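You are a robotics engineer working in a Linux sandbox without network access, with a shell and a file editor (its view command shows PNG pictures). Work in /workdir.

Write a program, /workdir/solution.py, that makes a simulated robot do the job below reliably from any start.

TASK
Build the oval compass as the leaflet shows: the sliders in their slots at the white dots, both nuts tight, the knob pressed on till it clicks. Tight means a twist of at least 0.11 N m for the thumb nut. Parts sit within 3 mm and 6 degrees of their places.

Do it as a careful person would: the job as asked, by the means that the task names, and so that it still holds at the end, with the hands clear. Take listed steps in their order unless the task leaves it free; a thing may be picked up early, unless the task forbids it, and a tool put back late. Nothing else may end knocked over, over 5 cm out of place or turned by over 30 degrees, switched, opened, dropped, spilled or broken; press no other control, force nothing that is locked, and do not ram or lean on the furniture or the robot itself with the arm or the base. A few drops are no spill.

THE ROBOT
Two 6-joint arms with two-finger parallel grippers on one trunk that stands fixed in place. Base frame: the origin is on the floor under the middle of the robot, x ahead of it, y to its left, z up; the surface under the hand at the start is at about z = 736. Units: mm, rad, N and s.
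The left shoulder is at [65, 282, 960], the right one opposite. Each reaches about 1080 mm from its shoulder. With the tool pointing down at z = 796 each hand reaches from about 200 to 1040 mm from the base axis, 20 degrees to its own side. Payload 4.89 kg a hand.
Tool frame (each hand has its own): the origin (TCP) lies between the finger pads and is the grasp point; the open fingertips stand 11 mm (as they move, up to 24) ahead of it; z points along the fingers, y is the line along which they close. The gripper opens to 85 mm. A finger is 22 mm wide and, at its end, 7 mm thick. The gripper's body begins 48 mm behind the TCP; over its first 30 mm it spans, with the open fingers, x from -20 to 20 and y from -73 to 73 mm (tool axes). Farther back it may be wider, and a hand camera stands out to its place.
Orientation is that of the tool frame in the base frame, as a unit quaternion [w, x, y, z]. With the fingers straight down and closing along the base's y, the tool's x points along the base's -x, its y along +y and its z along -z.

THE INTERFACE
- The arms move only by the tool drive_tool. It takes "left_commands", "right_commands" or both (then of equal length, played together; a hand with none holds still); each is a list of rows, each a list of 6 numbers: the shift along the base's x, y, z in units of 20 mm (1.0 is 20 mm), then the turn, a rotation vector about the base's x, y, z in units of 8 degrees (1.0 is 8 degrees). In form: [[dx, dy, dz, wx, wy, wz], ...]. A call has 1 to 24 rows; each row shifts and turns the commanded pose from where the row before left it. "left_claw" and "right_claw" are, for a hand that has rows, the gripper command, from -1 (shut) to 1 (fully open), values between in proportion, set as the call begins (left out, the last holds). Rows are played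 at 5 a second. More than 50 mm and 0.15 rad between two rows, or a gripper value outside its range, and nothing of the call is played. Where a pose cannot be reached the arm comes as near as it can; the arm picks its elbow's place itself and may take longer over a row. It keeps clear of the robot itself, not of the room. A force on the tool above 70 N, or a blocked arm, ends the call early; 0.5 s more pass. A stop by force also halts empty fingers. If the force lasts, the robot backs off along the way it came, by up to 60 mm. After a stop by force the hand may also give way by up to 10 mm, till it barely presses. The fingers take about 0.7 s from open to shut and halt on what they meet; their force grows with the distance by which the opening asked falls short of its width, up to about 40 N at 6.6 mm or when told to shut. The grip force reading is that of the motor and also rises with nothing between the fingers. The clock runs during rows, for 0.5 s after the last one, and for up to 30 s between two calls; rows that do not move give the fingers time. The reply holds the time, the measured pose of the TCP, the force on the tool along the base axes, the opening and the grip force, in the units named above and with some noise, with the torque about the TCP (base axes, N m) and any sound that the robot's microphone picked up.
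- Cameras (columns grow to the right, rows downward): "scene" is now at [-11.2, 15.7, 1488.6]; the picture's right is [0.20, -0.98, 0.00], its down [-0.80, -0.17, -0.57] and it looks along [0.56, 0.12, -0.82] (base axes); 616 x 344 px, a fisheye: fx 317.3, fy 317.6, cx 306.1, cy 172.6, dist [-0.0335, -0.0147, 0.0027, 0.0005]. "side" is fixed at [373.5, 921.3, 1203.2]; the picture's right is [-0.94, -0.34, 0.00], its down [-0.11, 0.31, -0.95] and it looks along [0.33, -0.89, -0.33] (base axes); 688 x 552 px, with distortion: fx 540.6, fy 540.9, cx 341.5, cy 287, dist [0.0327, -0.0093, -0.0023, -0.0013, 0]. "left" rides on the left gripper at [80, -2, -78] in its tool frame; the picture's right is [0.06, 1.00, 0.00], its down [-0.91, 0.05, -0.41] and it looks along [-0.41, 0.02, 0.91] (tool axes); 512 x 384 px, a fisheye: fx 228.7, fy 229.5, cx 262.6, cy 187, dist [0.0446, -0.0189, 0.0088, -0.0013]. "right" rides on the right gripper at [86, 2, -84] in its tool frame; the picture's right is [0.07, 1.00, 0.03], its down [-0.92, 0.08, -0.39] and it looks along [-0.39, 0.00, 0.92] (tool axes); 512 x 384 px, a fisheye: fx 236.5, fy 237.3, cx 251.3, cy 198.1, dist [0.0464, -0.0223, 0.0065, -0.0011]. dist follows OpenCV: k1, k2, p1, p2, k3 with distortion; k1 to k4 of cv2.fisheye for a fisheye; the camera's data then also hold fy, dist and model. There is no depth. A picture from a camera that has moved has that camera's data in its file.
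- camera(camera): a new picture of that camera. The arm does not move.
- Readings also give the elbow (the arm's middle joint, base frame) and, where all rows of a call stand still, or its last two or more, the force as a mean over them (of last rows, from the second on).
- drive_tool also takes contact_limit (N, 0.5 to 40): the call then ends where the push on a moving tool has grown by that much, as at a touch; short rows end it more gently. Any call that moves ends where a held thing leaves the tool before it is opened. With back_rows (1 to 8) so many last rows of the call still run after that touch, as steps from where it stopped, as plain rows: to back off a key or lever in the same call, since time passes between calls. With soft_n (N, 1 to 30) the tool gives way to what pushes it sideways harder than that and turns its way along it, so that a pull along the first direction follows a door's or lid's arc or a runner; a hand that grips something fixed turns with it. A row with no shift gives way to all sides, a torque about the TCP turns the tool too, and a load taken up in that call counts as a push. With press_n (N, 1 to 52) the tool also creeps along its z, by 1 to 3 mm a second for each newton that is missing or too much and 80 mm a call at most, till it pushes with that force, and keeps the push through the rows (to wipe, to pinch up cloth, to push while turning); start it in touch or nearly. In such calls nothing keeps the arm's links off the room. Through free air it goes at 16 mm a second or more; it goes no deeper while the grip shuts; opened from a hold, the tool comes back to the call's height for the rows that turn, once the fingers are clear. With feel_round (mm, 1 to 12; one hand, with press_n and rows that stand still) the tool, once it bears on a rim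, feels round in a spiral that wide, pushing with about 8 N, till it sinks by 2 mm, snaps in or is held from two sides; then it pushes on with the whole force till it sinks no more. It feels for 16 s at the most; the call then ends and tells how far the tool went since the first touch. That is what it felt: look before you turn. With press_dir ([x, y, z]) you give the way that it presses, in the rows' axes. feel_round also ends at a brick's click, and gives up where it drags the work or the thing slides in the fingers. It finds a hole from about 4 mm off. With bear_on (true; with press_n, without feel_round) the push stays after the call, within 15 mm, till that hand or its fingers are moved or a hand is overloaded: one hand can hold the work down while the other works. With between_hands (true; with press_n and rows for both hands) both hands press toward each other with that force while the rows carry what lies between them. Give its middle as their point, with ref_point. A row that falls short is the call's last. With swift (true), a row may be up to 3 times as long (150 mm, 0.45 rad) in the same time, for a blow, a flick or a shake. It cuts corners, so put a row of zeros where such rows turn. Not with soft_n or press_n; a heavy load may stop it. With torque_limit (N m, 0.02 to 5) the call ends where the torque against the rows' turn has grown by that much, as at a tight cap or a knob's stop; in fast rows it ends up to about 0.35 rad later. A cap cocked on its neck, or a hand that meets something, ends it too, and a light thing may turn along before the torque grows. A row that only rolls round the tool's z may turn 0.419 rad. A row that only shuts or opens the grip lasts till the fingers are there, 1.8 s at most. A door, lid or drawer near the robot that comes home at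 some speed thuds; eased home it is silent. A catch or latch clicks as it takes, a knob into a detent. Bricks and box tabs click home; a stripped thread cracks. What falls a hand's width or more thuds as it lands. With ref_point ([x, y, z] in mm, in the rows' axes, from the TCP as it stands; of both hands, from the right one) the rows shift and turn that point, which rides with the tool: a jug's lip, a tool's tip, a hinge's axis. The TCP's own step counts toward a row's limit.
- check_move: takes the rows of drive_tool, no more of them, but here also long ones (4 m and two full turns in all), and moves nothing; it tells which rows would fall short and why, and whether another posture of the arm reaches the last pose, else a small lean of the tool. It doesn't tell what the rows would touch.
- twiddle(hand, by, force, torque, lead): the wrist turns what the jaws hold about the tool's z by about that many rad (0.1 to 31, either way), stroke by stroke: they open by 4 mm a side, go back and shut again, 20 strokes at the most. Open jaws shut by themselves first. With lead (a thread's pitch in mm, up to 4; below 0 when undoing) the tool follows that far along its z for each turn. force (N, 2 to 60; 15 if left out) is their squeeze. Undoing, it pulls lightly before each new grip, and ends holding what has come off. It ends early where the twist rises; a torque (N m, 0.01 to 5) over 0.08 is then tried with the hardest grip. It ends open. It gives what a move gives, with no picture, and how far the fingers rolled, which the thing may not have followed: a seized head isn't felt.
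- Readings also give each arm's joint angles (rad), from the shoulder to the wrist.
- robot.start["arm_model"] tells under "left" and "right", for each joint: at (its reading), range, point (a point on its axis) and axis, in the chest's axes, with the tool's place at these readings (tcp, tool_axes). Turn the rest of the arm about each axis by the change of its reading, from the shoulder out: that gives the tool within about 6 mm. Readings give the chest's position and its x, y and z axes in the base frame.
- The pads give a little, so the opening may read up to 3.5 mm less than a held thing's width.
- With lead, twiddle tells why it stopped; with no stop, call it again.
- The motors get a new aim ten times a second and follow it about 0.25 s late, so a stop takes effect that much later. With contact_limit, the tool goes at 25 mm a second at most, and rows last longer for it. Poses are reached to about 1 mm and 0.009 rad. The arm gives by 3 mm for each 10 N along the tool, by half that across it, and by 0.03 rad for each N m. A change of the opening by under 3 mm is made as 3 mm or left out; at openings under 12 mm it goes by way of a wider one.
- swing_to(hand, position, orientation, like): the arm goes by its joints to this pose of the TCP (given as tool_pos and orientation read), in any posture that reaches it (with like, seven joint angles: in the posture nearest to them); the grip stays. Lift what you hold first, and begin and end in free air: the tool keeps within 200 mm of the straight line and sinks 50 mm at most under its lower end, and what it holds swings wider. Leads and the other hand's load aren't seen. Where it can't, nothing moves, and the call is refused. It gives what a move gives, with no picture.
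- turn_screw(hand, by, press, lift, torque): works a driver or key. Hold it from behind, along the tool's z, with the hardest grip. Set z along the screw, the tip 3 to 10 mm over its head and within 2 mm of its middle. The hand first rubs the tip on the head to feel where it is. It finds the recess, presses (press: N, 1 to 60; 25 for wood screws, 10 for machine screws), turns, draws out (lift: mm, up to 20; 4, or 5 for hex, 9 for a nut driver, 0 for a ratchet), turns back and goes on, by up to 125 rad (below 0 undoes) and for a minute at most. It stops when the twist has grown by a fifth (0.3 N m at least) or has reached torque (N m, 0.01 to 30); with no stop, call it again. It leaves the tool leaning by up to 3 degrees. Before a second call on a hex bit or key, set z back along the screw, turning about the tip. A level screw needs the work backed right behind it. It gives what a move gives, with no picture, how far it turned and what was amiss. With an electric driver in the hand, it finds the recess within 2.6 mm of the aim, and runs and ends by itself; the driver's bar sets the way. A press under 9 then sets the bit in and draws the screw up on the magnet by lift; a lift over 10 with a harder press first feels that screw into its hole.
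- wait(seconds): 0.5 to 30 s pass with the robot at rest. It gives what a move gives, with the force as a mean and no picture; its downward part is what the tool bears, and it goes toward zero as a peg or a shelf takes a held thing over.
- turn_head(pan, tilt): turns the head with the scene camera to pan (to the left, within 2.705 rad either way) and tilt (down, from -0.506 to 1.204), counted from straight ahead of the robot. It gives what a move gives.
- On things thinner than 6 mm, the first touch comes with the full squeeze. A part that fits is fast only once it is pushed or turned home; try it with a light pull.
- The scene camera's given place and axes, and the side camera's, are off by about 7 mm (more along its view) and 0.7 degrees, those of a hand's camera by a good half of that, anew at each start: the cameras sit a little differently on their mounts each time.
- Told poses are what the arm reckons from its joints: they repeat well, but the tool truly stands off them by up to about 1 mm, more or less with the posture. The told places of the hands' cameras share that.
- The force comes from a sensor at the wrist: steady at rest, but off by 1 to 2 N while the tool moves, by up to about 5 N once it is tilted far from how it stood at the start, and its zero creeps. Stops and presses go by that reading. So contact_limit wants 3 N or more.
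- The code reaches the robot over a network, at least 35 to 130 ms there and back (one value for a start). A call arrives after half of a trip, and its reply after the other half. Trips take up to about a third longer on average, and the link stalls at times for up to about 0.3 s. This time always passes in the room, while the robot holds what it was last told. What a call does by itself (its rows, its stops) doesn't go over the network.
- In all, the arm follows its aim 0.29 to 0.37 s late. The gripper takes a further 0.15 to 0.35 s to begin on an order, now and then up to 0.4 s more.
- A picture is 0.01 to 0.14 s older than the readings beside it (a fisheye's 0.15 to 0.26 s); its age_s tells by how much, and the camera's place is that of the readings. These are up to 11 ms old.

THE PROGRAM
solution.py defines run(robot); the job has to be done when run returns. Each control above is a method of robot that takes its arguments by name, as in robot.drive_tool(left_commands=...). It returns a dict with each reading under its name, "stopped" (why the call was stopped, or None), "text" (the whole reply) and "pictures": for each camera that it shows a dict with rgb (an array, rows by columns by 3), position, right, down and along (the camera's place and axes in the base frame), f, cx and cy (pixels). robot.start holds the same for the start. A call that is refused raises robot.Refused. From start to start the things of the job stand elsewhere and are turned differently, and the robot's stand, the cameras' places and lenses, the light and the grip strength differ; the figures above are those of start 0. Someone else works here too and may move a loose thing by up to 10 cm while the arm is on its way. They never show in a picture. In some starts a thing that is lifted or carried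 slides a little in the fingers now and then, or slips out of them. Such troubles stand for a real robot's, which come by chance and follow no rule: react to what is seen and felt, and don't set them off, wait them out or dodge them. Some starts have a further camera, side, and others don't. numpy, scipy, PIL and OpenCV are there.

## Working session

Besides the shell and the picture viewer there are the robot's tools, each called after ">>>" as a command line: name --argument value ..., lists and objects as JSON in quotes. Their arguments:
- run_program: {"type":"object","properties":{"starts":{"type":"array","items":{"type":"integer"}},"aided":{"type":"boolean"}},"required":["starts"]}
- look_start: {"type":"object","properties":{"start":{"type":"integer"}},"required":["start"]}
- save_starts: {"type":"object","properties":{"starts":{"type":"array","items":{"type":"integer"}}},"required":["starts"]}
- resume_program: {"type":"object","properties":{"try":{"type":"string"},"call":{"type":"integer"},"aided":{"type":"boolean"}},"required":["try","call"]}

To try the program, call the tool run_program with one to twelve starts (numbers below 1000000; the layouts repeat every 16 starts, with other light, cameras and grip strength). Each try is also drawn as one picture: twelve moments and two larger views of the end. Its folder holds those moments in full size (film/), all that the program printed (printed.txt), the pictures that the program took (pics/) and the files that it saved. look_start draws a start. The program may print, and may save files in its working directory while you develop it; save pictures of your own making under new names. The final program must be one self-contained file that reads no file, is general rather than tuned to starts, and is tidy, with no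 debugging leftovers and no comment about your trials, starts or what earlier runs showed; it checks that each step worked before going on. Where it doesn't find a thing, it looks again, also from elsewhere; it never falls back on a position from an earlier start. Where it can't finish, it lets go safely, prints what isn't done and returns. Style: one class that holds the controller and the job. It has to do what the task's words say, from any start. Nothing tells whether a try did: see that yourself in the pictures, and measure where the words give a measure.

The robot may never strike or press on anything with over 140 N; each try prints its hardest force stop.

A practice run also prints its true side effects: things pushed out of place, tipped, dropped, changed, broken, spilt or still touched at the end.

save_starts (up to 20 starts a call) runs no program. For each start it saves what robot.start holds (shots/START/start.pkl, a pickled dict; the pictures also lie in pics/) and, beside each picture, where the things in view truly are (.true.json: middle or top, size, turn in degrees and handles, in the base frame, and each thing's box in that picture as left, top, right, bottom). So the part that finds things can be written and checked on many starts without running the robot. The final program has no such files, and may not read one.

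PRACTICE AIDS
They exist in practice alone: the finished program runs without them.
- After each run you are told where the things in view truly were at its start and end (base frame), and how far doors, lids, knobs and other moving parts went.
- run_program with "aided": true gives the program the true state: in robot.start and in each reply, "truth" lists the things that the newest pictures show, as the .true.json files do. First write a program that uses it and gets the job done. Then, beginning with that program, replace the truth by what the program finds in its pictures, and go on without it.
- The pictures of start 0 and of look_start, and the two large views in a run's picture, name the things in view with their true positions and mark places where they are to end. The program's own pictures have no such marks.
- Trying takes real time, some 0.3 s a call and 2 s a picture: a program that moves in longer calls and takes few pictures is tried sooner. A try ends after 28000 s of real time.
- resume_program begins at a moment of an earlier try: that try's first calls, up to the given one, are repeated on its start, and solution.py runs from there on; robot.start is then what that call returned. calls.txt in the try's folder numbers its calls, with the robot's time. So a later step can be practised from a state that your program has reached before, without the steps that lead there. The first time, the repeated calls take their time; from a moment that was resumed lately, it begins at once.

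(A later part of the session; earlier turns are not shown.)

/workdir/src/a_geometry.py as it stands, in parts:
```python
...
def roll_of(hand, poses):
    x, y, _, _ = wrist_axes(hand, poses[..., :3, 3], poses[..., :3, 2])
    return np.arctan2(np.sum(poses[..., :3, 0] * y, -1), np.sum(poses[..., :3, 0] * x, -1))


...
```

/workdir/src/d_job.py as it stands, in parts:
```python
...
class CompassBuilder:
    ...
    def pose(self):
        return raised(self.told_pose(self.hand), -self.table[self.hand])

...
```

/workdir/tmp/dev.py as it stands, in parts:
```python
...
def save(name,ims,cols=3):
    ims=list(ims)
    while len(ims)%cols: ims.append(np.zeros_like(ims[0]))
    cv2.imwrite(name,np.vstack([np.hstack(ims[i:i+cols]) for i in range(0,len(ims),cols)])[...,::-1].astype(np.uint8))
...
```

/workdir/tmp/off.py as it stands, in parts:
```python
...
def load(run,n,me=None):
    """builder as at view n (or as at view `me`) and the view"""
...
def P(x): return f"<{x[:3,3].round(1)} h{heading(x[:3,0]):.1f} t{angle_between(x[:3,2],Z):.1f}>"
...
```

>>> run_program --starts '[209,210,211,212,213,214,217,218]' --aided true

```text
start 209: the program ran to its end; ended at 1642 s after 728 calls; force stops 0; side effects: none; picture: runs/035_start209/film.png
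truly, at the start (base frame, mm): slotted disc middle [811.0, 299.0, 745.0], turned 167.0 degrees; stud slider middle [670.0, 244.0, 751.0], turned 150.0 degrees; stud slider middle [674.0, -80.0, 751.0], turned 0.0 degrees; drawing arm middle [611.0, 103.0, 745.0], turned -84.0 degrees; collared pencil middle [931.0, 15.0, 791.0], turned -58.0 degrees; thumb nut middle [730.0, 70.0, 744.0], turned -17.0 degrees; thumb nut middle [898.0, 117.0, 744.0], turned 171.0 degrees; guide knob middle [787.0, 79.0, 746.0], turned -45.0 degrees; arm rest middle [683.0, 425.0, 745.0], turned -53.0 degrees; stem cap middle [666.0, 545.0, 763.0], turned -84.0 degrees; stem cap middle [622.0, 541.0, 763.0], turned -84.0 degrees; lead tube middle [798.0, 561.0, 776.0], turned -42.0 degrees; stem cap middle [662.0, 581.0, 763.0], turned -84.0 degrees; lead tube middle [764.0, 591.0, 776.0], turned -42.0 degrees; stem cap middle [618.0, 576.0, 763.0], turned -84.0 degrees; set case middle [702.0, -337.0, 741.0], turned -87.0 degrees
truly, at the end (base frame, mm): slotted disc middle [626.0, 149.0, 745.0], turned 162.0 degrees; stud slider middle [639.0, 188.0, 759.0], turned -109.0 degrees; stud slider middle [597.0, 159.0, 759.0], turned 159.0 degrees; drawing arm middle [577.0, 146.0, 762.0], turned -146.0 degrees; collared pencil middle [514.0, 104.0, 776.0], turned -61.0 degrees; thumb nut middle [639.0, 188.0, 767.0], turned -57.0 degrees; thumb nut middle [597.0, 159.0, 767.0], turned -35.0 degrees; guide knob middle [562.0, 136.0, 772.0], turned 88.0 degrees; stem cap middle [622.0, 541.0, 763.0], turned -84.0 degrees; stem cap middle [618.0, 576.0, 763.0], turned -84.0 degrees; stem cap middle [615.0, 612.0, 763.0], turned -84.0 degrees; stem cap middle [666.0, 545.0, 763.0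], turned -84.0 degrees; stem cap middle [662.0, 581.0, 763.0], turned -84.0 degrees; peg block middle [640.0, 579.0, 748.0], turned -84.0 degrees; stem cap middle [658.0, 617.0, 763.0], turned -84.0 degrees; arm rest middle [683.0, 425.0, 745.0], turned -53.0 degrees
first slider: the jaws did not close on the slider
CHAOS slider 137
first slider: the slider left the fingers
CHAOS slider 214
second slider: the slider left the fingers
second slider: the fingers met something on their way to the slider
second slider: the fingers met something on their way to the slider
second slider: the fingers met something on their way to the slider
second slider: the fingers met something on their way to the slider
second slider: the fingers met something on their way to the slider
second slider: the fingers met something on their way to the slider
second slider: the fingers met something on their way to the slider
second slider: the fingers met something on their way to the slider
CHAOS nut 454
first nut: the nut left the fingers
CHAOS nut 568
second nut: the nut left the fingers
The compass is built.
views 156 real 1072 cpu 59

start 210: the program ran to its end; ended at 2048 s after 1033 calls; force stops 0; side effects: none; picture: runs/035_start210/film.png
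truly, at the start (base frame, mm): slotted disc middle [912.0, 114.0, 755.0], turned -94.0 degrees; stud slider middle [769.0, -45.0, 761.0], turned 61.0 degrees; stud slider middle [711.0, -157.0, 761.0], turned 137.0 degrees; drawing arm middle [662.0, 82.0, 755.0], turned -150.0 degrees; collared pencil middle [1048.0, -105.0, 802.0], turned -90.0 degrees; thumb nut middle [807.0, -86.0, 754.0], turned 167.0 degrees; thumb nut middle [902.0, -179.0, 754.0], turned -63.0 degrees; guide knob middle [788.0, 30.0, 756.0], turned 55.0 degrees; set case middle [726.0, -456.0, 751.0], turned -100.0 degrees; set case middle [740.0, -563.0, 751.0], turned -93.0 degrees; case lid middle [936.0, -458.0, 754.0], turned -90.0 degrees
truly, at the end (base frame, mm): slotted disc middle [655.0, 103.0, 755.0], turned -94.0 degrees; stud slider middle [612.0, 106.0, 770.0], turned -4.0 degrees; stud slider middle [652.0, 71.0, 770.0], turned -93.0 degrees; drawing arm middle [623.0, 144.0, 775.0], turned -45.0 degrees; collared pencil middle [1048.0, -105.0, 802.0], turned -90.0 degrees; thumb nut middle [807.0, -86.0, 754.0], turned 167.0 degrees; thumb nut middle [902.0, -179.0, 754.0], turned -63.0 degrees; guide knob middle [705.0, -75.0, 759.0], turned 166.0 degrees; stem cap middle [750.0, 479.0, 773.0], turned -56.0 degrees; set case middle [726.0, -456.0, 751.0], turned -100.0 degrees; set case middle [740.0, -563.0, 751.0], turned -93.0 degrees; stem cap middle [770.0, 449.0, 773.0], turned -56.0 degrees; stem cap middle [787.0, 503.0, 773.0], turned -56.0 degrees; stem cap middle [790.0, 419.0, 773.0], turned -56.0 degrees; peg block middle [788.0, 461.0, 758.0], turned -56.0 degrees; stem cap middle [807.0, 473.0, 773.0], turned -56.0 degrees
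CHAOS slider 144
second slider: the slider left the fingers
second slider: the slider left the fingers
CHAOS arm 191
arm: the arm left the fingers
arm: the jaws did not close on the arm
arm: the arm is not to be found
arm: the arm is not to be found
arm: the arm is not to be found
arm: the arm is not to be found
arm: the arm is not to be found
arm: the arm is not to be found
arm: the arm is not to be found
arm: the arm is not to be found
arm: the jaws did not close on the arm
arm: the arm is not to be found
Not done: arm, first nut, second nut, knob, pencil
views 438 real 1292 cpu 158

start 211: the program ran to its end; ended at 1098 s after 514 calls; force stops 0; side effects: none; picture: runs/035_start211/film.png
truly, at the start (base frame, mm): slotted disc middle [802.0, 49.0, 755.0], turned -11.0 degrees; stud slider middle [557.0, -118.0, 761.0], turned 166.0 degrees; stud slider middle [733.0, -264.0, 761.0], turned 156.0 degrees; drawing arm middle [802.0, 256.0, 755.0], turned -27.0 degrees; collared pencil middle [916.0, -240.0, 798.0], turned -104.0 degrees; thumb nut middle [834.0, -201.0, 754.0], turned 91.0 degrees; thumb nut middle [710.0, -307.0, 754.0], turned -65.0 degrees; guide knob middle [576.0, -285.0, 756.0], turned -22.0 degrees; stem cap middle [723.0, 363.0, 774.0], turned -74.0 degrees; arm rest middle [841.0, 175.0, 757.0], turned -107.0 degrees; stem cap middle [714.0, 397.0, 774.0], turned -74.0 degrees; stem cap middle [766.0, 375.0, 774.0], turned -74.0 degrees; peg block middle [735.0, 403.0, 759.0], turned -74.0 degrees; stem cap middle [704.0, 432.0, 774.0], turned -74.0 degrees; stem cap middle [756.0, 409.0, 774.0], turned -74.0 degrees; set case middle [677.0, -559.0, 752.0], turned -105.0 degrees
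truly, at the end (base frame, mm): slotted disc middle [707.0, 0.0, 755.0], turned -4.0 degrees; stud slider middle [705.0, -38.0, 769.0], turned 86.0 degrees; stud slider middle [736.0, -1.0, 769.0], turned 177.0 degrees; drawing arm middle [751.0, 15.0, 771.0], turned 49.0 degrees; collared pencil middle [797.0, 68.0, 784.0], turned -100.0 degrees; thumb nut middle [705.0, -38.0, 776.0], turned 84.0 degrees; thumb nut middle [736.0, -1.0, 776.0], turned -155.0 degrees; guide knob middle [762.0, 28.0, 780.0], turned -171.0 degrees; set case middle [677.0, -559.0, 752.0], turned -105.0 degrees; stem cap middle [704.0, 432.0, 774.0], turned -74.0 degrees; set case middle [678.0, -662.0, 752.0], turned -92.0 degrees; stem cap middle [714.0, 397.0, 774.0], turned -74.0 degrees; stem cap middle [746.0, 444.0, 774.0], turned -74.0 degrees; stem cap middle [723.0, 363.0, 774.0], turned -74.0 degrees; peg block middle [735.0, 403.0, 759.0], turned -74.0 degrees; stem cap middle [756.0, 409.0, 774.0], turned -74.0 degrees
CHAOS slider 102
first slider: the slider left the fingers
CHAOS nut 202
first nut: the nut left the fingers
CHAOS knob 410
knob: the knob left the fingers
The compass is built.
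views 93 real 764 cpu 34

start 212: the program ran to its end; ended at 2490 s after 1147 calls; force stops 0; side effects: none; picture: runs/035_start212/film.png
truly, at the start (base frame, mm): slotted disc middle [929.0, 183.0, 746.0], turned -69.0 degrees; stud slider middle [893.0, 20.0, 752.0], turned 40.0 degrees; stud slider middle [849.0, -106.0, 752.0], turned 139.0 degrees; drawing arm middle [738.0, 336.0, 753.0], turned -74.0 degrees; collared pencil middle [1024.0, -67.0, 787.0], turned -5.0 degrees; thumb nut middle [797.0, 109.0, 745.0], turned -39.0 degrees; thumb nut middle [827.0, 16.0, 745.0], turned -56.0 degrees; guide knob middle [886.0, -51.0, 747.0], turned 83.0 degrees; arm rest middle [793.0, 417.0, 747.0], turned -62.0 degrees; set case middle [807.0, -383.0, 743.0], turned -90.0 degrees; lead tube middle [958.0, 496.0, 777.0], turned -149.0 degrees; set case middle [808.0, -470.0, 743.0], turned -90.0 degrees; stem cap middle [830.0, 595.0, 765.0], turned -31.0 degrees; lead tube middle [936.0, 532.0, 777.0], turned -149.0 degrees; stem cap middle [799.0, 613.0, 765.0], turned -31.0 degrees; stem cap middle [768.0, 631.0, 765.0], turned -31.0 degrees
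truly, at the end (base frame, mm): slotted disc middle [677.0, 100.0, 746.0], turned -69.0 degrees; stud slider middle [642.0, 87.0, 759.0], turned 19.0 degrees; stud slider middle [686.0, 73.0, 759.0], turned -68.0 degrees; drawing arm middle [628.0, 256.0, 749.0], turned -1.0 degrees; collared pencil middle [1024.0, -67.0, 787.0], turned -5.0 degrees; thumb nut middle [756.0, -50.0, 745.0], turned -54.0 degrees; thumb nut middle [827.0, 16.0, 745.0], turned -56.0 degrees; guide knob middle [886.0, -51.0, 747.0], turned 83.0 degrees; stem cap middle [768.0, 631.0, 765.0], turned -31.0 degrees; stem cap middle [799.0, 613.0, 765.0], turned -31.0 degrees; stem cap middle [791.0, 669.0, 765.0], turned -31.0 degrees; set case middle [808.0, -470.0, 743.0], turned -90.0 degrees; arm rest middle [793.0, 417.0, 747.0], turned -62.0 degrees
CHAOS slider 128
first slider: the slider left the fingers
CHAOS slider 173
second slider: the slider left the fingers
CHAOS arm 236
arm: the arm left the fingers
arm: the jaws did not close on the arm
arm: the arm is not to be found
arm: the arm is not to be found
arm: the arm is not to be found
arm: the arm is not to be found
arm: the arm is not to be found
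arm: the arm is not to be found
arm: the arm is not to be found
arm: the arm is not to be found
arm: the arm is not to be found
arm: the arm is not to be found
Not done: arm, first nut, second nut, knob, pencil
views 461 real 1527 cpu 186

start 213: the program ran to its end; ended at 523 s after 264 calls; force stops 0; side effects: none; picture: runs/035_start213/film.png
truly, at the start (base frame, mm): slotted disc middle [708.0, 170.0, 747.0], turned 75.0 degrees; stud slider middle [675.0, -106.0, 754.0], turned 128.0 degrees; stud slider middle [536.0, -68.0, 754.0], turned -170.0 degrees; drawing arm middle [892.0, 179.0, 748.0], turned -90.0 degrees; collared pencil middle [844.0, -90.0, 791.0], turned -107.0 degrees; thumb nut middle [852.0, 47.0, 746.0], turned 0.0 degrees; thumb nut middle [708.0, -32.0, 746.0], turned -162.0 degrees; guide knob middle [865.0, -1.0, 748.0], turned 77.0 degrees; stem cap middle [626.0, 458.0, 767.0], turned -40.0 degrees; stem cap middle [598.0, 481.0, 767.0], turned -40.0 degrees; stem cap middle [654.0, 492.0, 767.0], turned -40.0 degrees; stem cap middle [627.0, 515.0, 767.0], turned -40.0 degrees; stem cap middle [571.0, 505.0, 767.0], turned -40.0 degrees; arm rest middle [744.0, 351.0, 748.0], turned -101.0 degrees; peg block middle [612.0, 498.0, 752.0], turned -40.0 degrees; stem cap middle [599.0, 538.0, 767.0], turned -40.0 degrees
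truly, at the end (base frame, mm): slotted disc middle [661.0, 189.0, 730.0], turned 78.0 degrees; stud slider middle [770.0, 90.0, 745.0], turned -130.0 degrees; stud slider middle [536.0, -68.0, 754.0], turned -170.0 degrees; drawing arm middle [892.0, 179.0, 748.0], turned -90.0 degrees; collared pencil middle [844.0, -90.0, 791.0], turned -107.0 degrees; thumb nut middle [852.0, 47.0, 746.0], turned 0.0 degrees; thumb nut middle [708.0, -32.0, 746.0], turned -162.0 degrees; guide knob middle [865.0, -1.0, 748.0], turned 77.0 degrees; stem cap middle [571.0, 505.0, 767.0], turned -40.0 degrees; stem cap middle [599.0, 538.0, 767.0], turned -40.0 degrees; stem cap middle [598.0, 481.0, 767.0], turned -40.0 degrees; stem cap middle [627.0, 515.0, 767.0], turned -40.0 degrees; stem cap middle [626.0, 458.0, 767.0], turned -40.0 degrees; peg block middle [612.0, 498.0, 752.0], turned -40.0 degrees; stem cap middle [654.0, 492.0, 767.0], turned -40.0 degrees; set case middle [698.0, -433.0, 745.0], turned -70.0 degrees
CHAOS slider 99
first slider: the slider left the fingers
first slider: the compass does not look as it should
first slider: the compass does not look as it should
first slider: the compass does not look as it should
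first slider: the disc is not to be seen
first slider: the compass does not look as it should
first slider: the compass does not look as it should
first slider: the compass does not look as it should
first slider: the compass does not look as it should
first slider: the disc is not to be seen
first slider: the compass does not look as it should
first slider: the compass does not look as it should
Not done: first slider, second slider, arm, first nut, second nut, knob, pencil
views 97 real 566 cpu 17

start 214: the program ran to its end; ended at 1434 s after 677 calls; force stops 1, the hardest at 75 N; side effects: none; picture: runs/035_start214/film.png
truly, at the start (base frame, mm): slotted disc middle [811.0, 50.0, 755.0], turned -11.0 degrees; stud slider middle [571.0, -112.0, 761.0], turned 165.0 degrees; stud slider middle [629.0, -62.0, 761.0], turned -48.0 degrees; drawing arm middle [856.0, 54.0, 772.0], turned 7.0 degrees; collared pencil middle [866.0, -135.0, 803.0], turned -109.0 degrees; thumb nut middle [688.0, -79.0, 754.0], turned 180.0 degrees; thumb nut middle [711.0, -137.0, 754.0], turned 169.0 degrees; guide knob middle [700.0, 4.0, 756.0], turned -11.0 degrees; arm rest middle [777.0, 290.0, 755.0], turned -109.0 degrees; set case middle [680.0, -486.0, 751.0], turned -89.0 degrees; stem cap middle [642.0, 441.0, 773.0], turned -97.0 degrees; stem cap middle [598.0, 446.0, 773.0], turned -97.0 degrees; stem cap middle [646.0, 476.0, 773.0], turned -97.0 degrees; stem cap middle [603.0, 482.0, 773.0], turned -97.0 degrees; peg block middle [624.0, 479.0, 758.0], turned -97.0 degrees; stem cap middle [651.0, 512.0, 773.0], turned -97.0 degrees
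truly, at the end (base frame, mm): slotted disc middle [655.0, 47.0, 755.0], turned -1.0 degrees; stud slider middle [655.0, 5.0, 770.0], turned 89.0 degrees; stud slider middle [688.0, 47.0, 770.0], turned -1.0 degrees; drawing arm middle [702.0, 68.0, 773.0], turned 53.0 degrees; collared pencil middle [748.0, 130.0, 787.0], turned -81.0 degrees; thumb nut middle [655.0, 5.0, 778.0], turned 176.0 degrees; thumb nut middle [688.0, 47.0, 778.0], turned 71.0 degrees; guide knob middle [713.0, 83.0, 783.0], turned 46.0 degrees; stem cap middle [646.0, 476.0, 773.0], turned -97.0 degrees; peg block middle [624.0, 479.0, 758.0], turned -97.0 degrees; stem cap middle [642.0, 441.0, 773.0], turned -97.0 degrees; set case middle [682.0, -573.0, 751.0], turned -89.0 degrees; set case middle [680.0, -486.0, 751.0], turned -89.0 degrees; display stand middle [743.0, 721.0, 799.0], turned -79.0 degrees
CHAOS slider 123
first slider: the slider left the fingers
first slider: the jaws did not close on the slider
first slider: the jaws did not close on the slider
first slider: a move ended early: stopped in row 7 (right hand): the force on the tool changed by as much as was asked; the commanded pose now lies on the row's line, as far along as the tool got
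first slider: the arm does not reach its aim
first slider: a move ended early: stopped in row 4 (left hand): the force on the tool passed its limit at 75 N (the readings are from after the stop); the commanded pose is now the measured one
CHAOS arm 294
arm: the arm left the fingers
arm: the jaws did not close on the arm
arm: the arm left the fingers
CHAOS nut 398
first nut: the nut left the fingers
CHAOS knob 593
knob: the knob left the fingers
The compass is built.
views 138 real 990 cpu 65

start 217: the program ran to its end; ended at 1111 s after 506 calls; force stops 0; side effects: none; picture: runs/035_start217/film.png
truly, at the start (base frame, mm): slotted disc middle [499.0, 215.0, 752.0], turned 152.0 degrees; stud slider middle [671.0, 161.0, 758.0], turned -10.0 degrees; stud slider middle [797.0, 106.0, 758.0], turned 165.0 degrees; drawing arm middle [852.0, 235.0, 753.0], turned -70.0 degrees; collared pencil middle [844.0, 54.0, 795.0], turned -71.0 degrees; thumb nut middle [524.0, 69.0, 751.0], turned -105.0 degrees; thumb nut middle [705.0, 3.0, 751.0], turned -104.0 degrees; guide knob middle [640.0, 218.0, 753.0], turned 5.0 degrees; set case middle [685.0, -339.0, 750.0], turned -84.0 degrees; arm rest middle [662.0, 413.0, 753.0], turned -82.0 degrees; stem cap middle [553.0, 575.0, 772.0], turned -88.0 degrees; stem cap middle [597.0, 577.0, 772.0], turned -88.0 degrees; set case middle [694.0, -426.0, 750.0], turned -84.0 degrees; case lid middle [866.0, -301.0, 752.0], turned -85.0 degrees; stem cap middle [552.0, 611.0, 772.0], turned -88.0 degrees; stem cap middle [596.0, 613.0, 772.0], turned -88.0 degrees
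truly, at the end (base frame, mm): slotted disc middle [530.0, 180.0, 752.0], turned 161.0 degrees; stud slider middle [542.0, 217.0, 766.0], turned 71.0 degrees; stud slider middle [503.0, 189.0, 766.0], turned 161.0 degrees; drawing arm middle [485.0, 178.0, 768.0], turned -145.0 degrees; collared pencil middle [428.0, 138.0, 781.0], turned -117.0 degrees; thumb nut middle [542.0, 217.0, 773.0], turned 177.0 degrees; thumb nut middle [503.0, 189.0, 773.0], turned -44.0 degrees; guide knob middle [471.0, 168.0, 777.0], turned -172.0 degrees; stem cap middle [553.0, 575.0, 772.0], turned -88.0 degrees; stem cap middle [552.0, 611.0, 772.0], turned -88.0 degrees; stem cap middle [551.0, 647.0, 772.0], turned -88.0 degrees; stem cap middle [597.0, 577.0, 772.0], turned -88.0 degrees; stem cap middle [596.0, 613.0, 772.0], turned -88.0 degrees; peg block middle [574.0, 612.0, 757.0], turned -88.0 degrees; stem cap middle [595.0, 649.0, 772.0], turned -88.0 degrees; arm rest middle [662.0, 413.0, 753.0], turned -82.0 degrees
CHAOS slider 97
first slider: the slider left the fingers
CHAOS slider 152
second slider: the slider left the fingers
CHAOS nut 220
first nut: the nut left the fingers
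CHAOS nut 308
second nut: the nut left the fingers
CHAOS knob 431
knob: the knob left the fingers
The compass is built.
views 97 real 745 cpu 38

start 218: the program ran to its end; ended at 1392 s after 655 calls; force stops 0; side effects: none; picture: runs/035_start218/film.png
truly, at the start (base frame, mm): slotted disc middle [820.0, 2.0, 750.0], turned -106.0 degrees; stud slider middle [758.0, -121.0, 756.0], turned -167.0 degrees; stud slider middle [757.0, -229.0, 756.0], turned -90.0 degrees; drawing arm middle [775.0, 212.0, 750.0], turned 152.0 degrees; collared pencil middle [834.0, -122.0, 793.0], turned -103.0 degrees; thumb nut middle [572.0, -34.0, 749.0], turned 83.0 degrees; thumb nut middle [655.0, -34.0, 749.0], turned 163.0 degrees; guide knob middle [636.0, -85.0, 751.0], turned -173.0 degrees; lead tube middle [802.0, 419.0, 780.0], turned -74.0 degrees; stem cap middle [666.0, 478.0, 769.0], turned -92.0 degrees; stem cap middle [710.0, 477.0, 769.0], turned -92.0 degrees; arm rest middle [855.0, 332.0, 751.0], turned -69.0 degrees; lead tube middle [791.0, 460.0, 780.0], turned -74.0 degrees; set case middle [640.0, -447.0, 747.0], turned -93.0 degrees; lead tube middle [842.0, 430.0, 780.0], turned -74.0 degrees; stem cap middle [667.0, 514.0, 769.0], turned -92.0 degrees
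truly, at the end (base frame, mm): slotted disc middle [703.0, 53.0, 750.0], turned -106.0 degrees; stud slider middle [666.0, 64.0, 763.0], turned 163.0 degrees; stud slider middle [695.0, 26.0, 763.0], turned -108.0 degrees; drawing arm middle [708.0, 7.0, 766.0], turned -54.0 degrees; collared pencil middle [748.0, -49.0, 779.0], turned -99.0 degrees; thumb nut middle [695.0, 26.0, 771.0], turned 146.0 degrees; thumb nut middle [666.0, 64.0, 771.0], turned -118.0 degrees; guide knob middle [717.0, -6.0, 775.0], turned -112.0 degrees; set case middle [591.0, -562.0, 747.0], turned -86.0 degrees; stem cap middle [668.0, 550.0, 769.0], turned -92.0 degrees; stem cap middle [667.0, 514.0, 769.0], turned -92.0 degrees; stem cap middle [666.0, 478.0, 769.0], turned -92.0 degrees; set case middle [640.0, -447.0, 747.0], turned -93.0 degrees; peg block middle [689.0, 513.0, 754.0], turned -92.0 degrees; stem cap middle [712.0, 549.0, 769.0], turned -92.0 degrees; stem cap middle [711.0, 513.0, 769.0], turned -92.0 degrees
disc: the jaws did not close on the nut
CHAOS slider 137
second slider: the slider left the fingers
first nut: the nut is not to be found
CHAOS nut 259
first nut: the nut left the fingers
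CHAOS nut 358
second nut: the nut left the fingers
CHAOS knob 472
knob: the knob left the fingers
knob: the fingers met something on their way to the knob
knob: the fingers met something on their way to the knob
knob: the fingers met something on their way to the knob
knob: the fingers met something on their way to the knob
knob: the knob does not sit in the fingers as it was taken
The compass is built.
views 137 real 943 cpu 52
```

```bash
cd /workdir; echo 213; tmp/lg 035_start213 99 122 "fit |snap|sight_part|align|recover|fit_" 150 | sed -E 's/, \(sight.*\)\)\) ->/ ->/; s/choose_grip \(.*\) -> \(/grip (/'; echo 214; tmp/lg 035_start214 123 225 "fit |snap|sight_part|align|recover|fit_|probe" 250 | grep -v "^ " | sed -E 's/, \(sight.*\)\)\) ->/ ->/; s/choose_grip \(.*\) -> \(/grip (/; s/grasp \(.*\)\)/grasp/' | cut -c1-140
```

```text
213
108 221 measure (slider, (v39, v40) -> True slider <[756.3 105.6 -0.] h-137.5 t0.0> ERR [
108 221 grip (right, grip(lean 0 cost 0.0 direct True at [0. 0. 11.5])) 
110 227 drive 11 c4 <[756.2 105.9 34.8] h-137.3 t179.9> F [0.3, 0.0, 0.6] M 0.0 gap 18.0 
110 227 probe (<[756.3 105.6 35.5] h-137.5 t180.0>, 3.00) -> 0.76 
111 228 drive 2 0 {} <[756.2 105.9 34.8] h-137.3 t179.9> F [0.2, 0.1, 0.8] M 0.01 gap 5.6 
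111 228 grasp (slider, grip(lean 0 cost 0.0 direct True at [-0.1 0. 10.8])) -> None 
114 234 see_disc (v41) -> True disc <[655.6 124.4 -0.] h75.8 t0.0> ERR [0.6 -0.6 1.1] true yaw 76.0 tilt 0
114 234 see_held (v41) -> None slider <[730.7 112.9 41.3] h164.4 t2.2> ERR [0.1 0. 1.5] true yaw 165.0 tilt 0
119 245 drive 14 c4 <[725.5 107.9 42.2] h167.3 t177.7> F [0.8, 0.0, 0.2] M 0.0 gap 5.6 TOUCH
119 245 probe (<[724.5 107.4 35.7] h167.0 t177.9>, 1.50) -> 6.61 
119 245 insert (<[724.5 107.4 41.7] h167.0 t177.9>, 7.84) -> True 
121 248 drive 2 0 {} <[724.2 107.8 42.] h166.8 t177.7> F [0.4, 0.2, 0.1] M 0.01 gap 0.0 
122 251 drive 12 c4 <[695.3 115.1 42.] h166.8 t177.7> F [0.1, -0.1, 0.1] M 0.0 gap 0.0 
122 251 probe (<[694.3 115.4 42.] h166.8 t177.7>, 3.00) -> 1.07 
214
136 278 measure (slider, (v45, v46) -> True slider <[649.5 6.7 -0.] h169.6 t0.0> ERR [-1.5 -10.3 -2.5] true yaw -9.0 tilt 122
136 278 grip (right, grip(lean 0 cost 2.7 direct False at [0. 0. 18.7])) 
138 287 drive 9 c4 <[649.9 6.2 45.7] h169.6 t179.8> F [-0.1, -0.1, 0.5] M 0.0 gap 18.8 TOUCH
139 289 drive 2 0 {} <[649.8 6.2 47.8] h169.6 t179.9> F [-0.2, 0.0, 4.3] M -0.01 gap 10.9 
139 289 grasp RAISED the jaws did not close on the slider
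149 304 measure (slider, (v49, v50) -> True slider <[648. 6.1 -0.] h168.7 t0.0> ERR [-3. -9.9 -2.5] true yaw -11.0 tilt 122
149 304 grip (right, grip(lean 0 cost 2.7 direct False at [0. 0. 18.7])) 
151 313 drive 10 c4 <[648.6 6.3 45.] h168.6 t179.9> F [0.3, 0.0, 0.7] M 0.0 gap 17.9 TOUCH
152 315 drive 2 0 {} <[649. 6.5 47.5] h168.6 t179.7> F [-0.2, -0.4, 5.5] M -0.01 gap 10.9 
152 315 grasp RAISED the jaws did not close on the slider
162 330 measure (slider, (v53, v54) -> True slider <[649.8 6.7 19.3] h169.5 t3.0> ERR [-0.6 -9.9 16.8] true yaw -11.0 tilt 122
164 339 drive 11 c4 <[664.3 30.5 43.2] h-120.0 t179.8> F [0.3, 0.1, 0.3] M 0.0 gap 4.5 
165 341 drive 29 None {'contact_limit': 5} <[654.3 14.6 43.1] h-120.1 t179.9> F [0.3, -0.1, -0.2] M -0.01 gap 4.5 TOUCH
165 341 shove (slider) RAISED a move ended early: TOUCH
184 377 survey () -> None 
188 390 measure (slider, (v63, v64) -> True slider <[571.1 -111.6 -0.] h165.3 t0.0> ERR [0.1 0.4 0.5] true yaw 165.0 tilt 0
188 390 grip (left, grip(lean 0 cost 0.0 direct True at [0. 0. 13.2])) 
190 397 drive 11 c4 <[571.2 -111.9 37.] h165.3 t180.0> F [-0.8, -0.5, -0.1] M 0.02 gap 17.9 
191 398 drive 2 0 {} <[571.2 -111.9 37.] h165.3 t180.0> F [-0.6, -0.6, 0.1] M 0.02 gap 5.9 
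191 398 grasp -> None 
194 404 see_disc (v65) -> True disc <[656.5 51.2 -0.] h-11.3 t0.0> ERR [0.5 -0.8 -0.2] true yaw -11.0 tilt 0
194 404 see_held (v65) -> None slider <[648.1 -20.9 28.6] h86.5 t2.8> ERR [-0.9 0.3 -14.9] true yaw 78.0 tilt 0
198 412 insert (<[641.6 -22.9 60.1] h70.9 t177.2>, 8.56) RAISED the arm does not reach its aim
198 412 free_spot () -> <[780. -50. 0.] h150.0 t0.0> 
200 418 drive 6 c4 <[779.7 -50.1 45.4] h142.2 t177.2> F [-0.6, -0.5, -0.2] M 0.02 gap 5.9 
202 421 put_down () -> None 
206 426 measure (slider, (v66, v67) -> True slider <[778.1 -50.6 -0.] h158.2 t0.0> ERR [0.1 -0.6 0.5] true yaw 158.0 tilt 0
206 426 grip (left, grip(lean 0 cost 0.0 direct True at [0. 0. 13.2])) 
208 433 drive 11 c4 <[778.2 -50.3 36.3] h158.4 t179.7> F [-0.3, -0.6, 0.1] M 0.0 gap 18.8 
209 434 drive 2 0 {} <[778.2 -50.4 36.3] h157.9 t179.8> F [-0.4, -0.6, 0.2] M 0.02 gap 5.9 
209 434 grasp -> None 
212 439 see_disc (v68) -> True disc <[656.6 51.6 -0.] h-11.3 t0.0> ERR [0.6 -0.4 -0.2] true yaw -11.0 tilt 0
212 439 see_held (v68) -> None slider <[648.6 -21.9 44.] h78.4 t0.1> ERR [-0.4 0.1 0.5] true yaw 79.0 tilt 0
215 445 drive 4 None {} <[643.6 -27.9 71.4] h78.6 t179.4> F [-0.9, 0.4, 6.3] M -0.02 gap 5.9 the force on the tool passed its limit a 
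215 445 insert (<[641.5 -23.5 44.7] h79.2 t179.9>, 8.56) RAISED a move ended early: the force on the tool passed its limit at 75 N (the read
215 445 free_spot () -> <[780. -50. 0.] h150.0 t0.0> 
217 451 drive 10 c4 <[779.8 -50.3 36.4] h150.8 t179.8> F [0.0, -0.6, 0.6] M -0.01 gap 5.9 TOUCH
219 454 put_down () -> None 
223 460 measure (slider, (v69, v70) -> True slider <[779.1 -50.1 -0.] h147.8 t0.0> ERR [0.1 -0.1 0.5] true yaw 148.0 tilt 0
223 460 grip (left, grip(lean 0 cost 0.0 direct True at [0. 0. 13.2])) 
225 466 drive 11 c4 <[779.4 -50.1 38.] h147.7 t179.9> F [0.1, -0.4, 0.3] M 0.02 gap 18.8 
```

```bash
cd /workdir && cat > tmp/u8.py <<'E'
exec(open('/workdir/tmp/off.py').read())
for n in (65,68):
    b,v=load('035_start214',n); print(b.hand,P(b.pose()),roll_of(b.hand,b.pose()),b.state['left_joint angles'],b.state['right_tool_pos'],b.state['left_elbow'])
ims=[v.rgb[::-1,::-1]]
b,v=load('035_start213',42); ims.append(v.rgb[::-1,::-1]); print([(t['name'],t['centre'],t['tilt']) for t in v.truth if t['name'] in('slotted disc','stud slider')])
save('tmp/u1.png',ims,2)
E
python tmp/u8.py; tmp/lg 035_start214 194 198 "zz" 200;  tmp/lg 035_start214 212 215 "zz" 200; tmp/lg 035_start214 227 240 "fit |snap|probe" 140; tmp/lg 035_start213 119 126 "zz" 200
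```

```text
left <[648.1 -22.6  80.2] h78.8 t179.8> 1.303776522131843 [0.463, 0.747, 0.0, 1.372, 2.121, 1.571, -1.304] [459.6, -539.9, 1027.6] [314.9, 284.9, 1272.0]
left <[648.5 -22.   80.2] h79.0 t179.8> 1.3014022510601722 [0.463, 0.747, 0.0, 1.368, 2.115, 1.574, -1.3] [459.5, -539.9, 1027.6] [315.0, 285.0, 1272.1]
[('slotted disc', [655.0, 127.0, 731.0], 0), ('stud slider', [770.0, 90.0, 745.0], 102), ('stud slider', [536.0, -68.0, 754.0], 0)]
194 404 snap v65 left <[648.1 -22.6 80.2] h78.8 t179.8>
194 404 fit ((v65), disc, <[656.4 51.5 0.] h-11.4 t0.0>, (5, 5, 0, 0, 0, 0)) -> (<[656.4 51.1 -0.] h-11.4 t0.0>, 1.00) 
194 404 see_disc (v65) -> True disc <[656.5 51.2 -0.] h-11.3 t0.0> ERR [0.5 -0.8 -0.2] true yaw -11.0 tilt 0
194 404 fit ((v65), slider, <[648.2 -22.5 43.2] h78.8 t0.2>, (1, 1, 8, 0, 6, 15)) -> (<[648.3 -22.8 43.3] h74.7 t0.7>, 0.56) 
194 404 fit ((v65), slider, <[648.2 -22.5 43.2] h78.8 t0.2>, (1, 1, 8, 0, 6, 15)) -> (<[648.2 -22.7 43.5] h74.2 t0.9>, 0.55) 
194 404 fit ((v65), slider, <[648.2 -22.5 34.2] h78.8 t0.2>, (1, 1, 8, 0, 6, 15)) -> (<[648.1 -20.9 28.6] h86.5 t2.8>, 0.76) 
194 404 see_held (v65) -> None slider <[648.1 -20.9 28.6] h86.5 t2.8> ERR [-0.9 0.3 -14.9] true yaw 78.0 tilt 0
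198 412 align (<[641.6 -22.9 72.7] h70.9 t177.2>) RAISED the arm does not reach its aim
198 412 insert (<[641.6 -22.9 60.1] h70.9 t177.2>, 8.56) RAISED the arm does not reach its aim
198 412 fit_slider (0) RAISED the arm does not reach its aim
198 412 free_spot () -> <[780. -50. 0.] h150.0 t0.0> 
212 439 snap v68 left <[648.5 -22. 80.2] h79.0 t179.8>
212 439 fit ((v68), disc, <[656.6 51.8 0.] h-11.3 t0.0>, (5, 5, 0, 0, 0, 0)) -> (<[656.6 51.6 -0.] h-11.3 t0.0>, 1.00) 
212 439 see_disc (v68) -> True disc <[656.6 51.6 -0.] h-11.3 t0.0> ERR [0.6 -0.4 -0.2] true yaw -11.0 tilt 0
212 439 fit ((v68), slider, <[648.5 -21.9 43.9] h79.0 t0.2>, (1, 1, 8, 0, 6, 15)) -> (<[648.6 -21.9 44.] h78.4 t0.1>, 0.87) 
212 439 fit ((v68), slider, <[648.5 -21.9 43.9] h79.0 t0.2>, (1, 1, 8, 0, 6, 15)) -> (<[648.7 -21.9 44.] h78.8 t0.1>, 0.85) 
212 439 fit ((v68), slider, <[648.5 -21.9 34.9] h79.0 t0.2>, (1, 1, 8, 0, 6, 15)) -> (<[649.5 -21.6 28.4] h74.3 t1.3>, 0.65) 
212 439 see_held (v68) -> None slider <[648.6 -21.9 44.] h78.4 t0.1> ERR [-0.4 0.1 0.5] true yaw 79.0 tilt 0
215 445 drive 4 None {} <[643.6 -27.9 71.4] h78.6 t179.4> F [-0.9, 0.4, 6.3] M -0.02 gap 5.9 the force on the tool passed its limit a 
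215 445 align (<[641.5 -23.5 57.3] h79.2 t179.9>) RAISED a move ended early: the force on the tool passed its limit at 75 N (the readings are from after the stop); the commanded pose is now the measur
215 445 insert (<[641.5 -23.5 44.7] h79.2 t179.9>, 8.56) RAISED a move ended early: the force on the tool passed its limit at 75 N (the readings are from after the stop); the commanded pose is now the
215 445 fit_slider (0) RAISED a move ended early: the force on the tool passed its limit at 75 N (the readings are from after the stop); the commanded pose is now the measured one
215 445 free_spot () -> <[780. -50. 0.] h150.0 t0.0> 
229 472 see_disc (v71) -> True disc <[655.4 53.1 -0.] h-11.2 t0.0> ERR [0.4 -0.9 -0.2] true yaw -11.0 tilt 0
229 472 see_held (v71) -> None slider <[648.8 -20.6 41.1] h79.2 t0.8> ERR [-0.1 -0.4 -0.5] true yaw 79.0 tilt 0
233 480 align (<[640.5 -22.5 59.1] h78.4 t179.4>) -> None off 0.63
234 483 drive 14 c4 <[640.7 -22.3 46.5] h78.4 t179.6> F [-0.2, -0.5, 0.3] M 0.0 gap 5.9 TOUCH
234 483 insert (<[640.5 -22.5 46.6] h78.4 t179.4>, 8.56) -> True 
236 486 drive 2 0 {} <[640.6 -22.3 46.6] h78.4 t179.3> F [-0.2, -0.9, -0.1] M 0.0 gap 5.9 
237 489 drive 13 c4 <[646.3 11.2 46.6] h78.4 t179.3> F [-0.3, -0.9, -0.2] M 0.0 gap 5.9 
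119 245 drive 14 c4 <[725.5 107.9 42.2] h167.3 t177.7> F [0.8, 0.0, 0.2] M 0.0 gap 5.6 TOUCH
119 245 probe (<[724.5 107.4 35.7] h167.0 t177.9>, 1.50) -> 6.61 
119 245 insert (<[724.5 107.4 41.7] h167.0 t177.9>, 7.84) -> True 
121 248 drive 2 0 {} <[724.2 107.8 42.] h166.8 t177.7> F [0.4, 0.2, 0.1] M 0.01 gap 0.0 
122 251 drive 12 c4 <[695.3 115.1 42.] h166.8 t177.7> F [0.1, -0.1, 0.1] M 0.0 gap 0.0 
122 251 probe (<[694.3 115.4 42.] h166.8 t177.7>, 3.00) -> 1.07 
126 257 snap v42 right <[744.1 128.2 86.6] h-168.2 t179.9>
126 257 see_disc (v42) -> False disc <[655.6 124.4 -0.] h75.8 t0.0> ERR [0.6 -2.6 17.1] true yaw 76.0 tilt 0
```

View /workdir/tmp/u1.png

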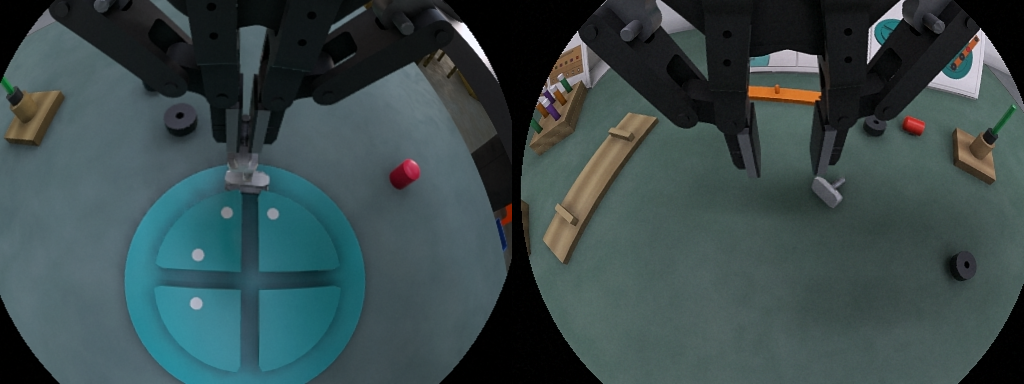

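```bash
cd /workdir && tmp/lm 035_start210 191 225; echo; tmp/lm 035_start212 236 275; echo; tmp/lm 035_start209 214 330 | grep -E "shove|measure" | cut -c1-120; echo;  tmp/lm 035_start218 185 245 | cut -c1-120
```

```text
191 395 see_held (v55) -> None arm <[596.6 133.1 53.5] h-40.7 t0.6> ERR [-0.3 0. 0.2] yaw -41.0 tilt 1
194 399 insert (<[661.9 62.7 43.] h-41.1 t179.7>, 21.08) RAISED the arm left the fingers
200 409 measure (v56, v57) -> True arm <[615.1 137.7 20.9] h-45.4 t11.9> ERR [-3. -0.8 8.4] yaw -45.0 tilt 148
200 409 grip (right, grip(lean 0 cost 3.0 direct False at [-10.5 0. 1.4])) 
203 420 grasp: EMPTY
203 420 set_aside (arm) RAISED EMPTY
209 430 measure (v58, v59) -> False arm <[613.5 140.6 0.] h134.5 t0.0> ERR [-7.5 -1.4 -19.3] yaw -46.0 tilt 90
213 436 measure (v60, v61) -> False arm <[614. 140. 0.] h134.5 t0.0> ERR [-7. -2. -19.3] yaw -46.0 tilt 90
217 442 measure (v62, v63) -> False arm <[613.3 140.5 0.] h134.5 t0.0> ERR [-7.7 -1.5 -19.3] yaw -46.0 tilt 90

236 506 see_held (v60) -> None arm <[736.9 67.5 51.5] h-16.5 t0.3> ERR [-0.2 -0.5 -0.3] yaw -17.0 tilt 1
239 511 insert (<[698. 69.9 40.8] h163.3 t179.9>, 18.60) RAISED the arm left the fingers
246 525 measure (v61, v62) -> True arm <[729.5 86.8 17.1] h-36.7 t3.2> ERR [-0.9 -0.3 10.3] yaw -37.0 tilt 178
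246 525 grip (left, grip(lean 0 cost 5.1 direct False at [4.6 0. 1.1])) 
254 545 put_down () -> None 
254 545 set_aside (arm) -> None 
256 548 see_slider (v63, slider, <[0. -40. 8.] h-90.0 t0.0>) -> True slider <[642.4 86.5 7.4] h-159.5 t0.0> ERR [0.4 -0.5 -0.] yaw 19.0 tilt 0(0.38, 0
258 551 see_slider (v64, slider, <[30. 0. 8.] h0.0 t0.0>) -> True slider <[687.1 73.5 7.4] h-69.2 t0.0> ERR [1.1 0.5 -0.] yaw -68.0 tilt 0(0.38, 0.09)
262 558 measure (v65, v66) -> True arm <[628.5 251. 8.7] h1.1 t6.5> ERR [-1.3 0.2 9.8] yaw 1.0 tilt 174
262 558 grip (left, grip(lean 0 cost 3.0 direct False at [-9.3 0. 1.1])) 
270 576 put_down () -> None 
274 583 measure (v67, v68) -> False arm <[628.1 262. 0.] h179.0 t0.0> ERR [0.1 5. 1.2] yaw -1.0 tilt 131

223 484 measure (v61, v62) -> True slider <[703.5 77.9 9.] h-176.3 t102.0> ERR [0.6 0.2 0.7] yaw 4.0 tilt 102
231 503 measure (v63, v64) -> True slider <[703.5 77.9 9.] h-176.0 t102.0> ERR [0.5 0.3 0.7] yaw 4.0 tilt 102
237 519 measure (v65, v66) -> True slider <[704.1 78.2 9.] h-175.5 t102.0> ERR [1. 0.6 0.3] yaw 4.0 tilt 102
245 536 measure (v67, v68) -> True slider <[704. 77.9 9.] h-174.4 t102.0> ERR [0.6 0.2 0.3] yaw 4.0 tilt 102
249 550 shove (slider) -> None 
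253 557 measure (v69, v70) -> True slider <[699.5 48.8 9.] h172.3 t102.0> ERR [1.4 0.1 0.3] yaw -8.0 tilt 102
278 614 measure (v79, v80) -> True slider <[698.8 48.5 9.] h171.9 t102.0> ERR [0.8 -0.3 0.7] yaw -8.0 tilt 102
284 630 measure (v81, v82) -> True slider <[699.3 48.7 9.] h172.1 t102.0> ERR [1.3 -0. 0.3] yaw -8.0 tilt 102
290 646 measure (v83, v84) -> True slider <[698.7 48.6 9.] h171.6 t102.0> ERR [0.8 -0.2 0.7] yaw -8.0 tilt 102
296 662 measure (v85, v86) -> True slider <[699.3 48.7 9.] h172.1 t102.0> ERR [1.3 -0.1 0.3] yaw -8.0 tilt 102
302 678 measure (v87, v88) -> True slider <[698.7 48.4 9.] h171.9 t102.0> ERR [0.8 -0.3 0.7] yaw -8.0 tilt 102
308 694 measure (v89, v90) -> True slider <[699.4 48.9 9.] h171.8 t102.0> ERR [1.5 0.1 0.3] yaw -8.0 tilt 102
316 711 measure (v91, v92) -> True slider <[699.4 48.9 9.] h172.5 t102.0> ERR [1.3 0.1 0.3] yaw -8.0 tilt 102
320 724 shove (slider) -> None 
324 730 measure (v93, v94) -> True slider <[699.5 42.7 9.] h178.5 t102.0> ERR [0.9 0.1 0.3] yaw -2.0 tilt 102

187 381 see_held (v56) -> None arm <[672.3 66.5 50.5] h-53.1 t0.5> ERR [0.3 0.6 1.3] yaw -53.0 tilt 0
192 393 insert (<[687.2 33.8 40.4] h-53.0 t179.6>, 19.03) -> True 
196 400 see_arm (v57) -> True arm <[709. 4.7 16.1] h-53.0 t0.9> ERR [-1.1 1.8 0.9] yaw -53.0 tilt 1(0.76, 0.67)
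196 400 true_up () -> None 
200 407 measure (v58, v59) -> True nut <[706.2 -65.7 0.] h-167.1 t0.0> ERR [0.2 0.3 0.4] yaw 168.0 tilt 0
200 407 grip (right, grip(lean 0 cost 0.0 direct True at [0. 0. 4.6])) 
207 424 measure (v60, v61) -> True nut <[705.8 -66.7 0.] h-150.1 t0.0> ERR [-0.2 -0.7 -0.8] yaw 168.0 tilt 0
207 424 grip (left, grip(lean 0 cost 0.0 direct True at [0. 0. 4.6])) 
214 441 measure (v62, v63) -> True nut <[706.1 -65.6 0.] h-170.5 t0.0> ERR [0.1 0.4 0.4] yaw 168.0 tilt 0
214 441 grip (right, grip(lean 0 cost 0.0 direct True at [0. 0. 4.6])) 
221 458 measure (v64, v65) -> True nut <[705.6 -66.9 0.] h-149.4 t0.0> ERR [-0.4 -0.9 -0.8] yaw 168.0 tilt 0
221 458 grip (left, grip(lean 0 cost 0.0 direct True at [0. 0. 4.6])) 
228 475 measure (v66, v67) -> True nut <[706.1 -65.8 0.] h-165.4 t0.0> ERR [0.1 0.2 0.4] yaw 168.0 tilt 0
228 475 grip (right, grip(lean 0 cost 0.0 direct True at [0. 0. 4.6])) 
235 492 measure (v68, v69) -> True nut <[705.5 -66.7 0.] h-150.2 t0.0> ERR [-0.5 -0.7 -0.8] yaw 168.0 tilt 0
235 492 grip (left, grip(lean 0 cost 0.0 direct True at [0. 0. 4.6])) 
241 501 measure (v70, v71) -> True nut <[705.8 -66.6 0.] h-149.0 t0.0> ERR [-0.2 -0.6 -0.8] yaw 168.0 tilt 0
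241 501 grip (left, grip(lean 0 cost 0.0 direct True at [0. 0. 4.6])) 
```

```bash
cd /workdir && grep -n "misses" src/d_job.py && sed -n '/def choose_grip/,/def best_twist/p;/    def find(/,/def plan_shove/p' src/d_job.py
```

```text
27:        self.parts = [SimpleNamespace(kind=kind, pose=None, seated=False, fast=False, misses=0, doubts=0)
360:        part.misses += 2 * lodged
547:            costs += (6 - 8 * part.misses) * (hand != self.hand) + 30 * (hand not in self.calibrated)
548:            for cost, grip in zip(costs + self.chance.uniform(0, 8 * part.misses, len(grips)), grips):
554:            part.misses += 1
633:            elif part.misses > 1 and part.kind in PERCHES:
662:        part.misses = 0
676:        part.misses += 1
685:        part.misses = 0
    def choose_grip(self, part, seat):
        """The best hand and grip. The grip is `direct` if it can take the part to its seat at once."""
        grips, heights, choices = self.grips(part), self.obstacles(part), []
        seats = None if seat is None else seat @ twists(SYMMETRY[part.kind])
        for hand in HANDS if grips else ():
            costs = effort(hand, heights, np.array([grip.pose @ grip.tool for grip in grips]), grips[0].gap)
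            costs += (6 - 8 * part.misses) * (hand != self.hand) + 30 * (hand not in self.calibrated)
            for cost, grip in zip(costs + self.chance.uniform(0, 8 * part.misses, len(grips)), grips):
                if cost < np.inf:
                    direct = seat is not None and grip.true and in_reach(hand, seats @ grip.tool).any()
                    choices.append((cost + grip.cost + 50 * (not direct), hand, grip, direct))
        if not choices:
            part.pose = part.pose if part is self.disc else None
            part.misses += 1
            raise RuntimeError(f"no hand can take the {part.kind} as it lies")
        _, hand, grip, direct = min(choices, key=first)
        grip.direct = direct
        return hand, grip

    def best_twist(self, seat):
    def find(self, part, seat=None):
        """Measures the part with the hand that suits it best; returns that hand's best grip."""
        hand = None
        for _ in range(6):
            if part.pose is None:
                self.survey()
                continue
            place = self.middle(part)
            hand = hand or self.hand_for(place)
            if hand not in self.calibrated:
                self.calibrate(hand)
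            self.use(hand)
            if part is self.disc:
                self.chart(self.inspect(np.eye(4)))
            elif not self.examine(part):
                self.look_alikes.append((part.kind, place))
                part.pose = hand = None
                continue
            elif part.misses > 1 and part.kind in PERCHES:
                self.shove(part)
                continue
            hand, grip = self.choose_grip(part, seat)
            if hand == self.hand:
                return grip
        raise RuntimeError(f"the {part.kind} is not to be found")

    def plan_shove(self, part, attitude):
```

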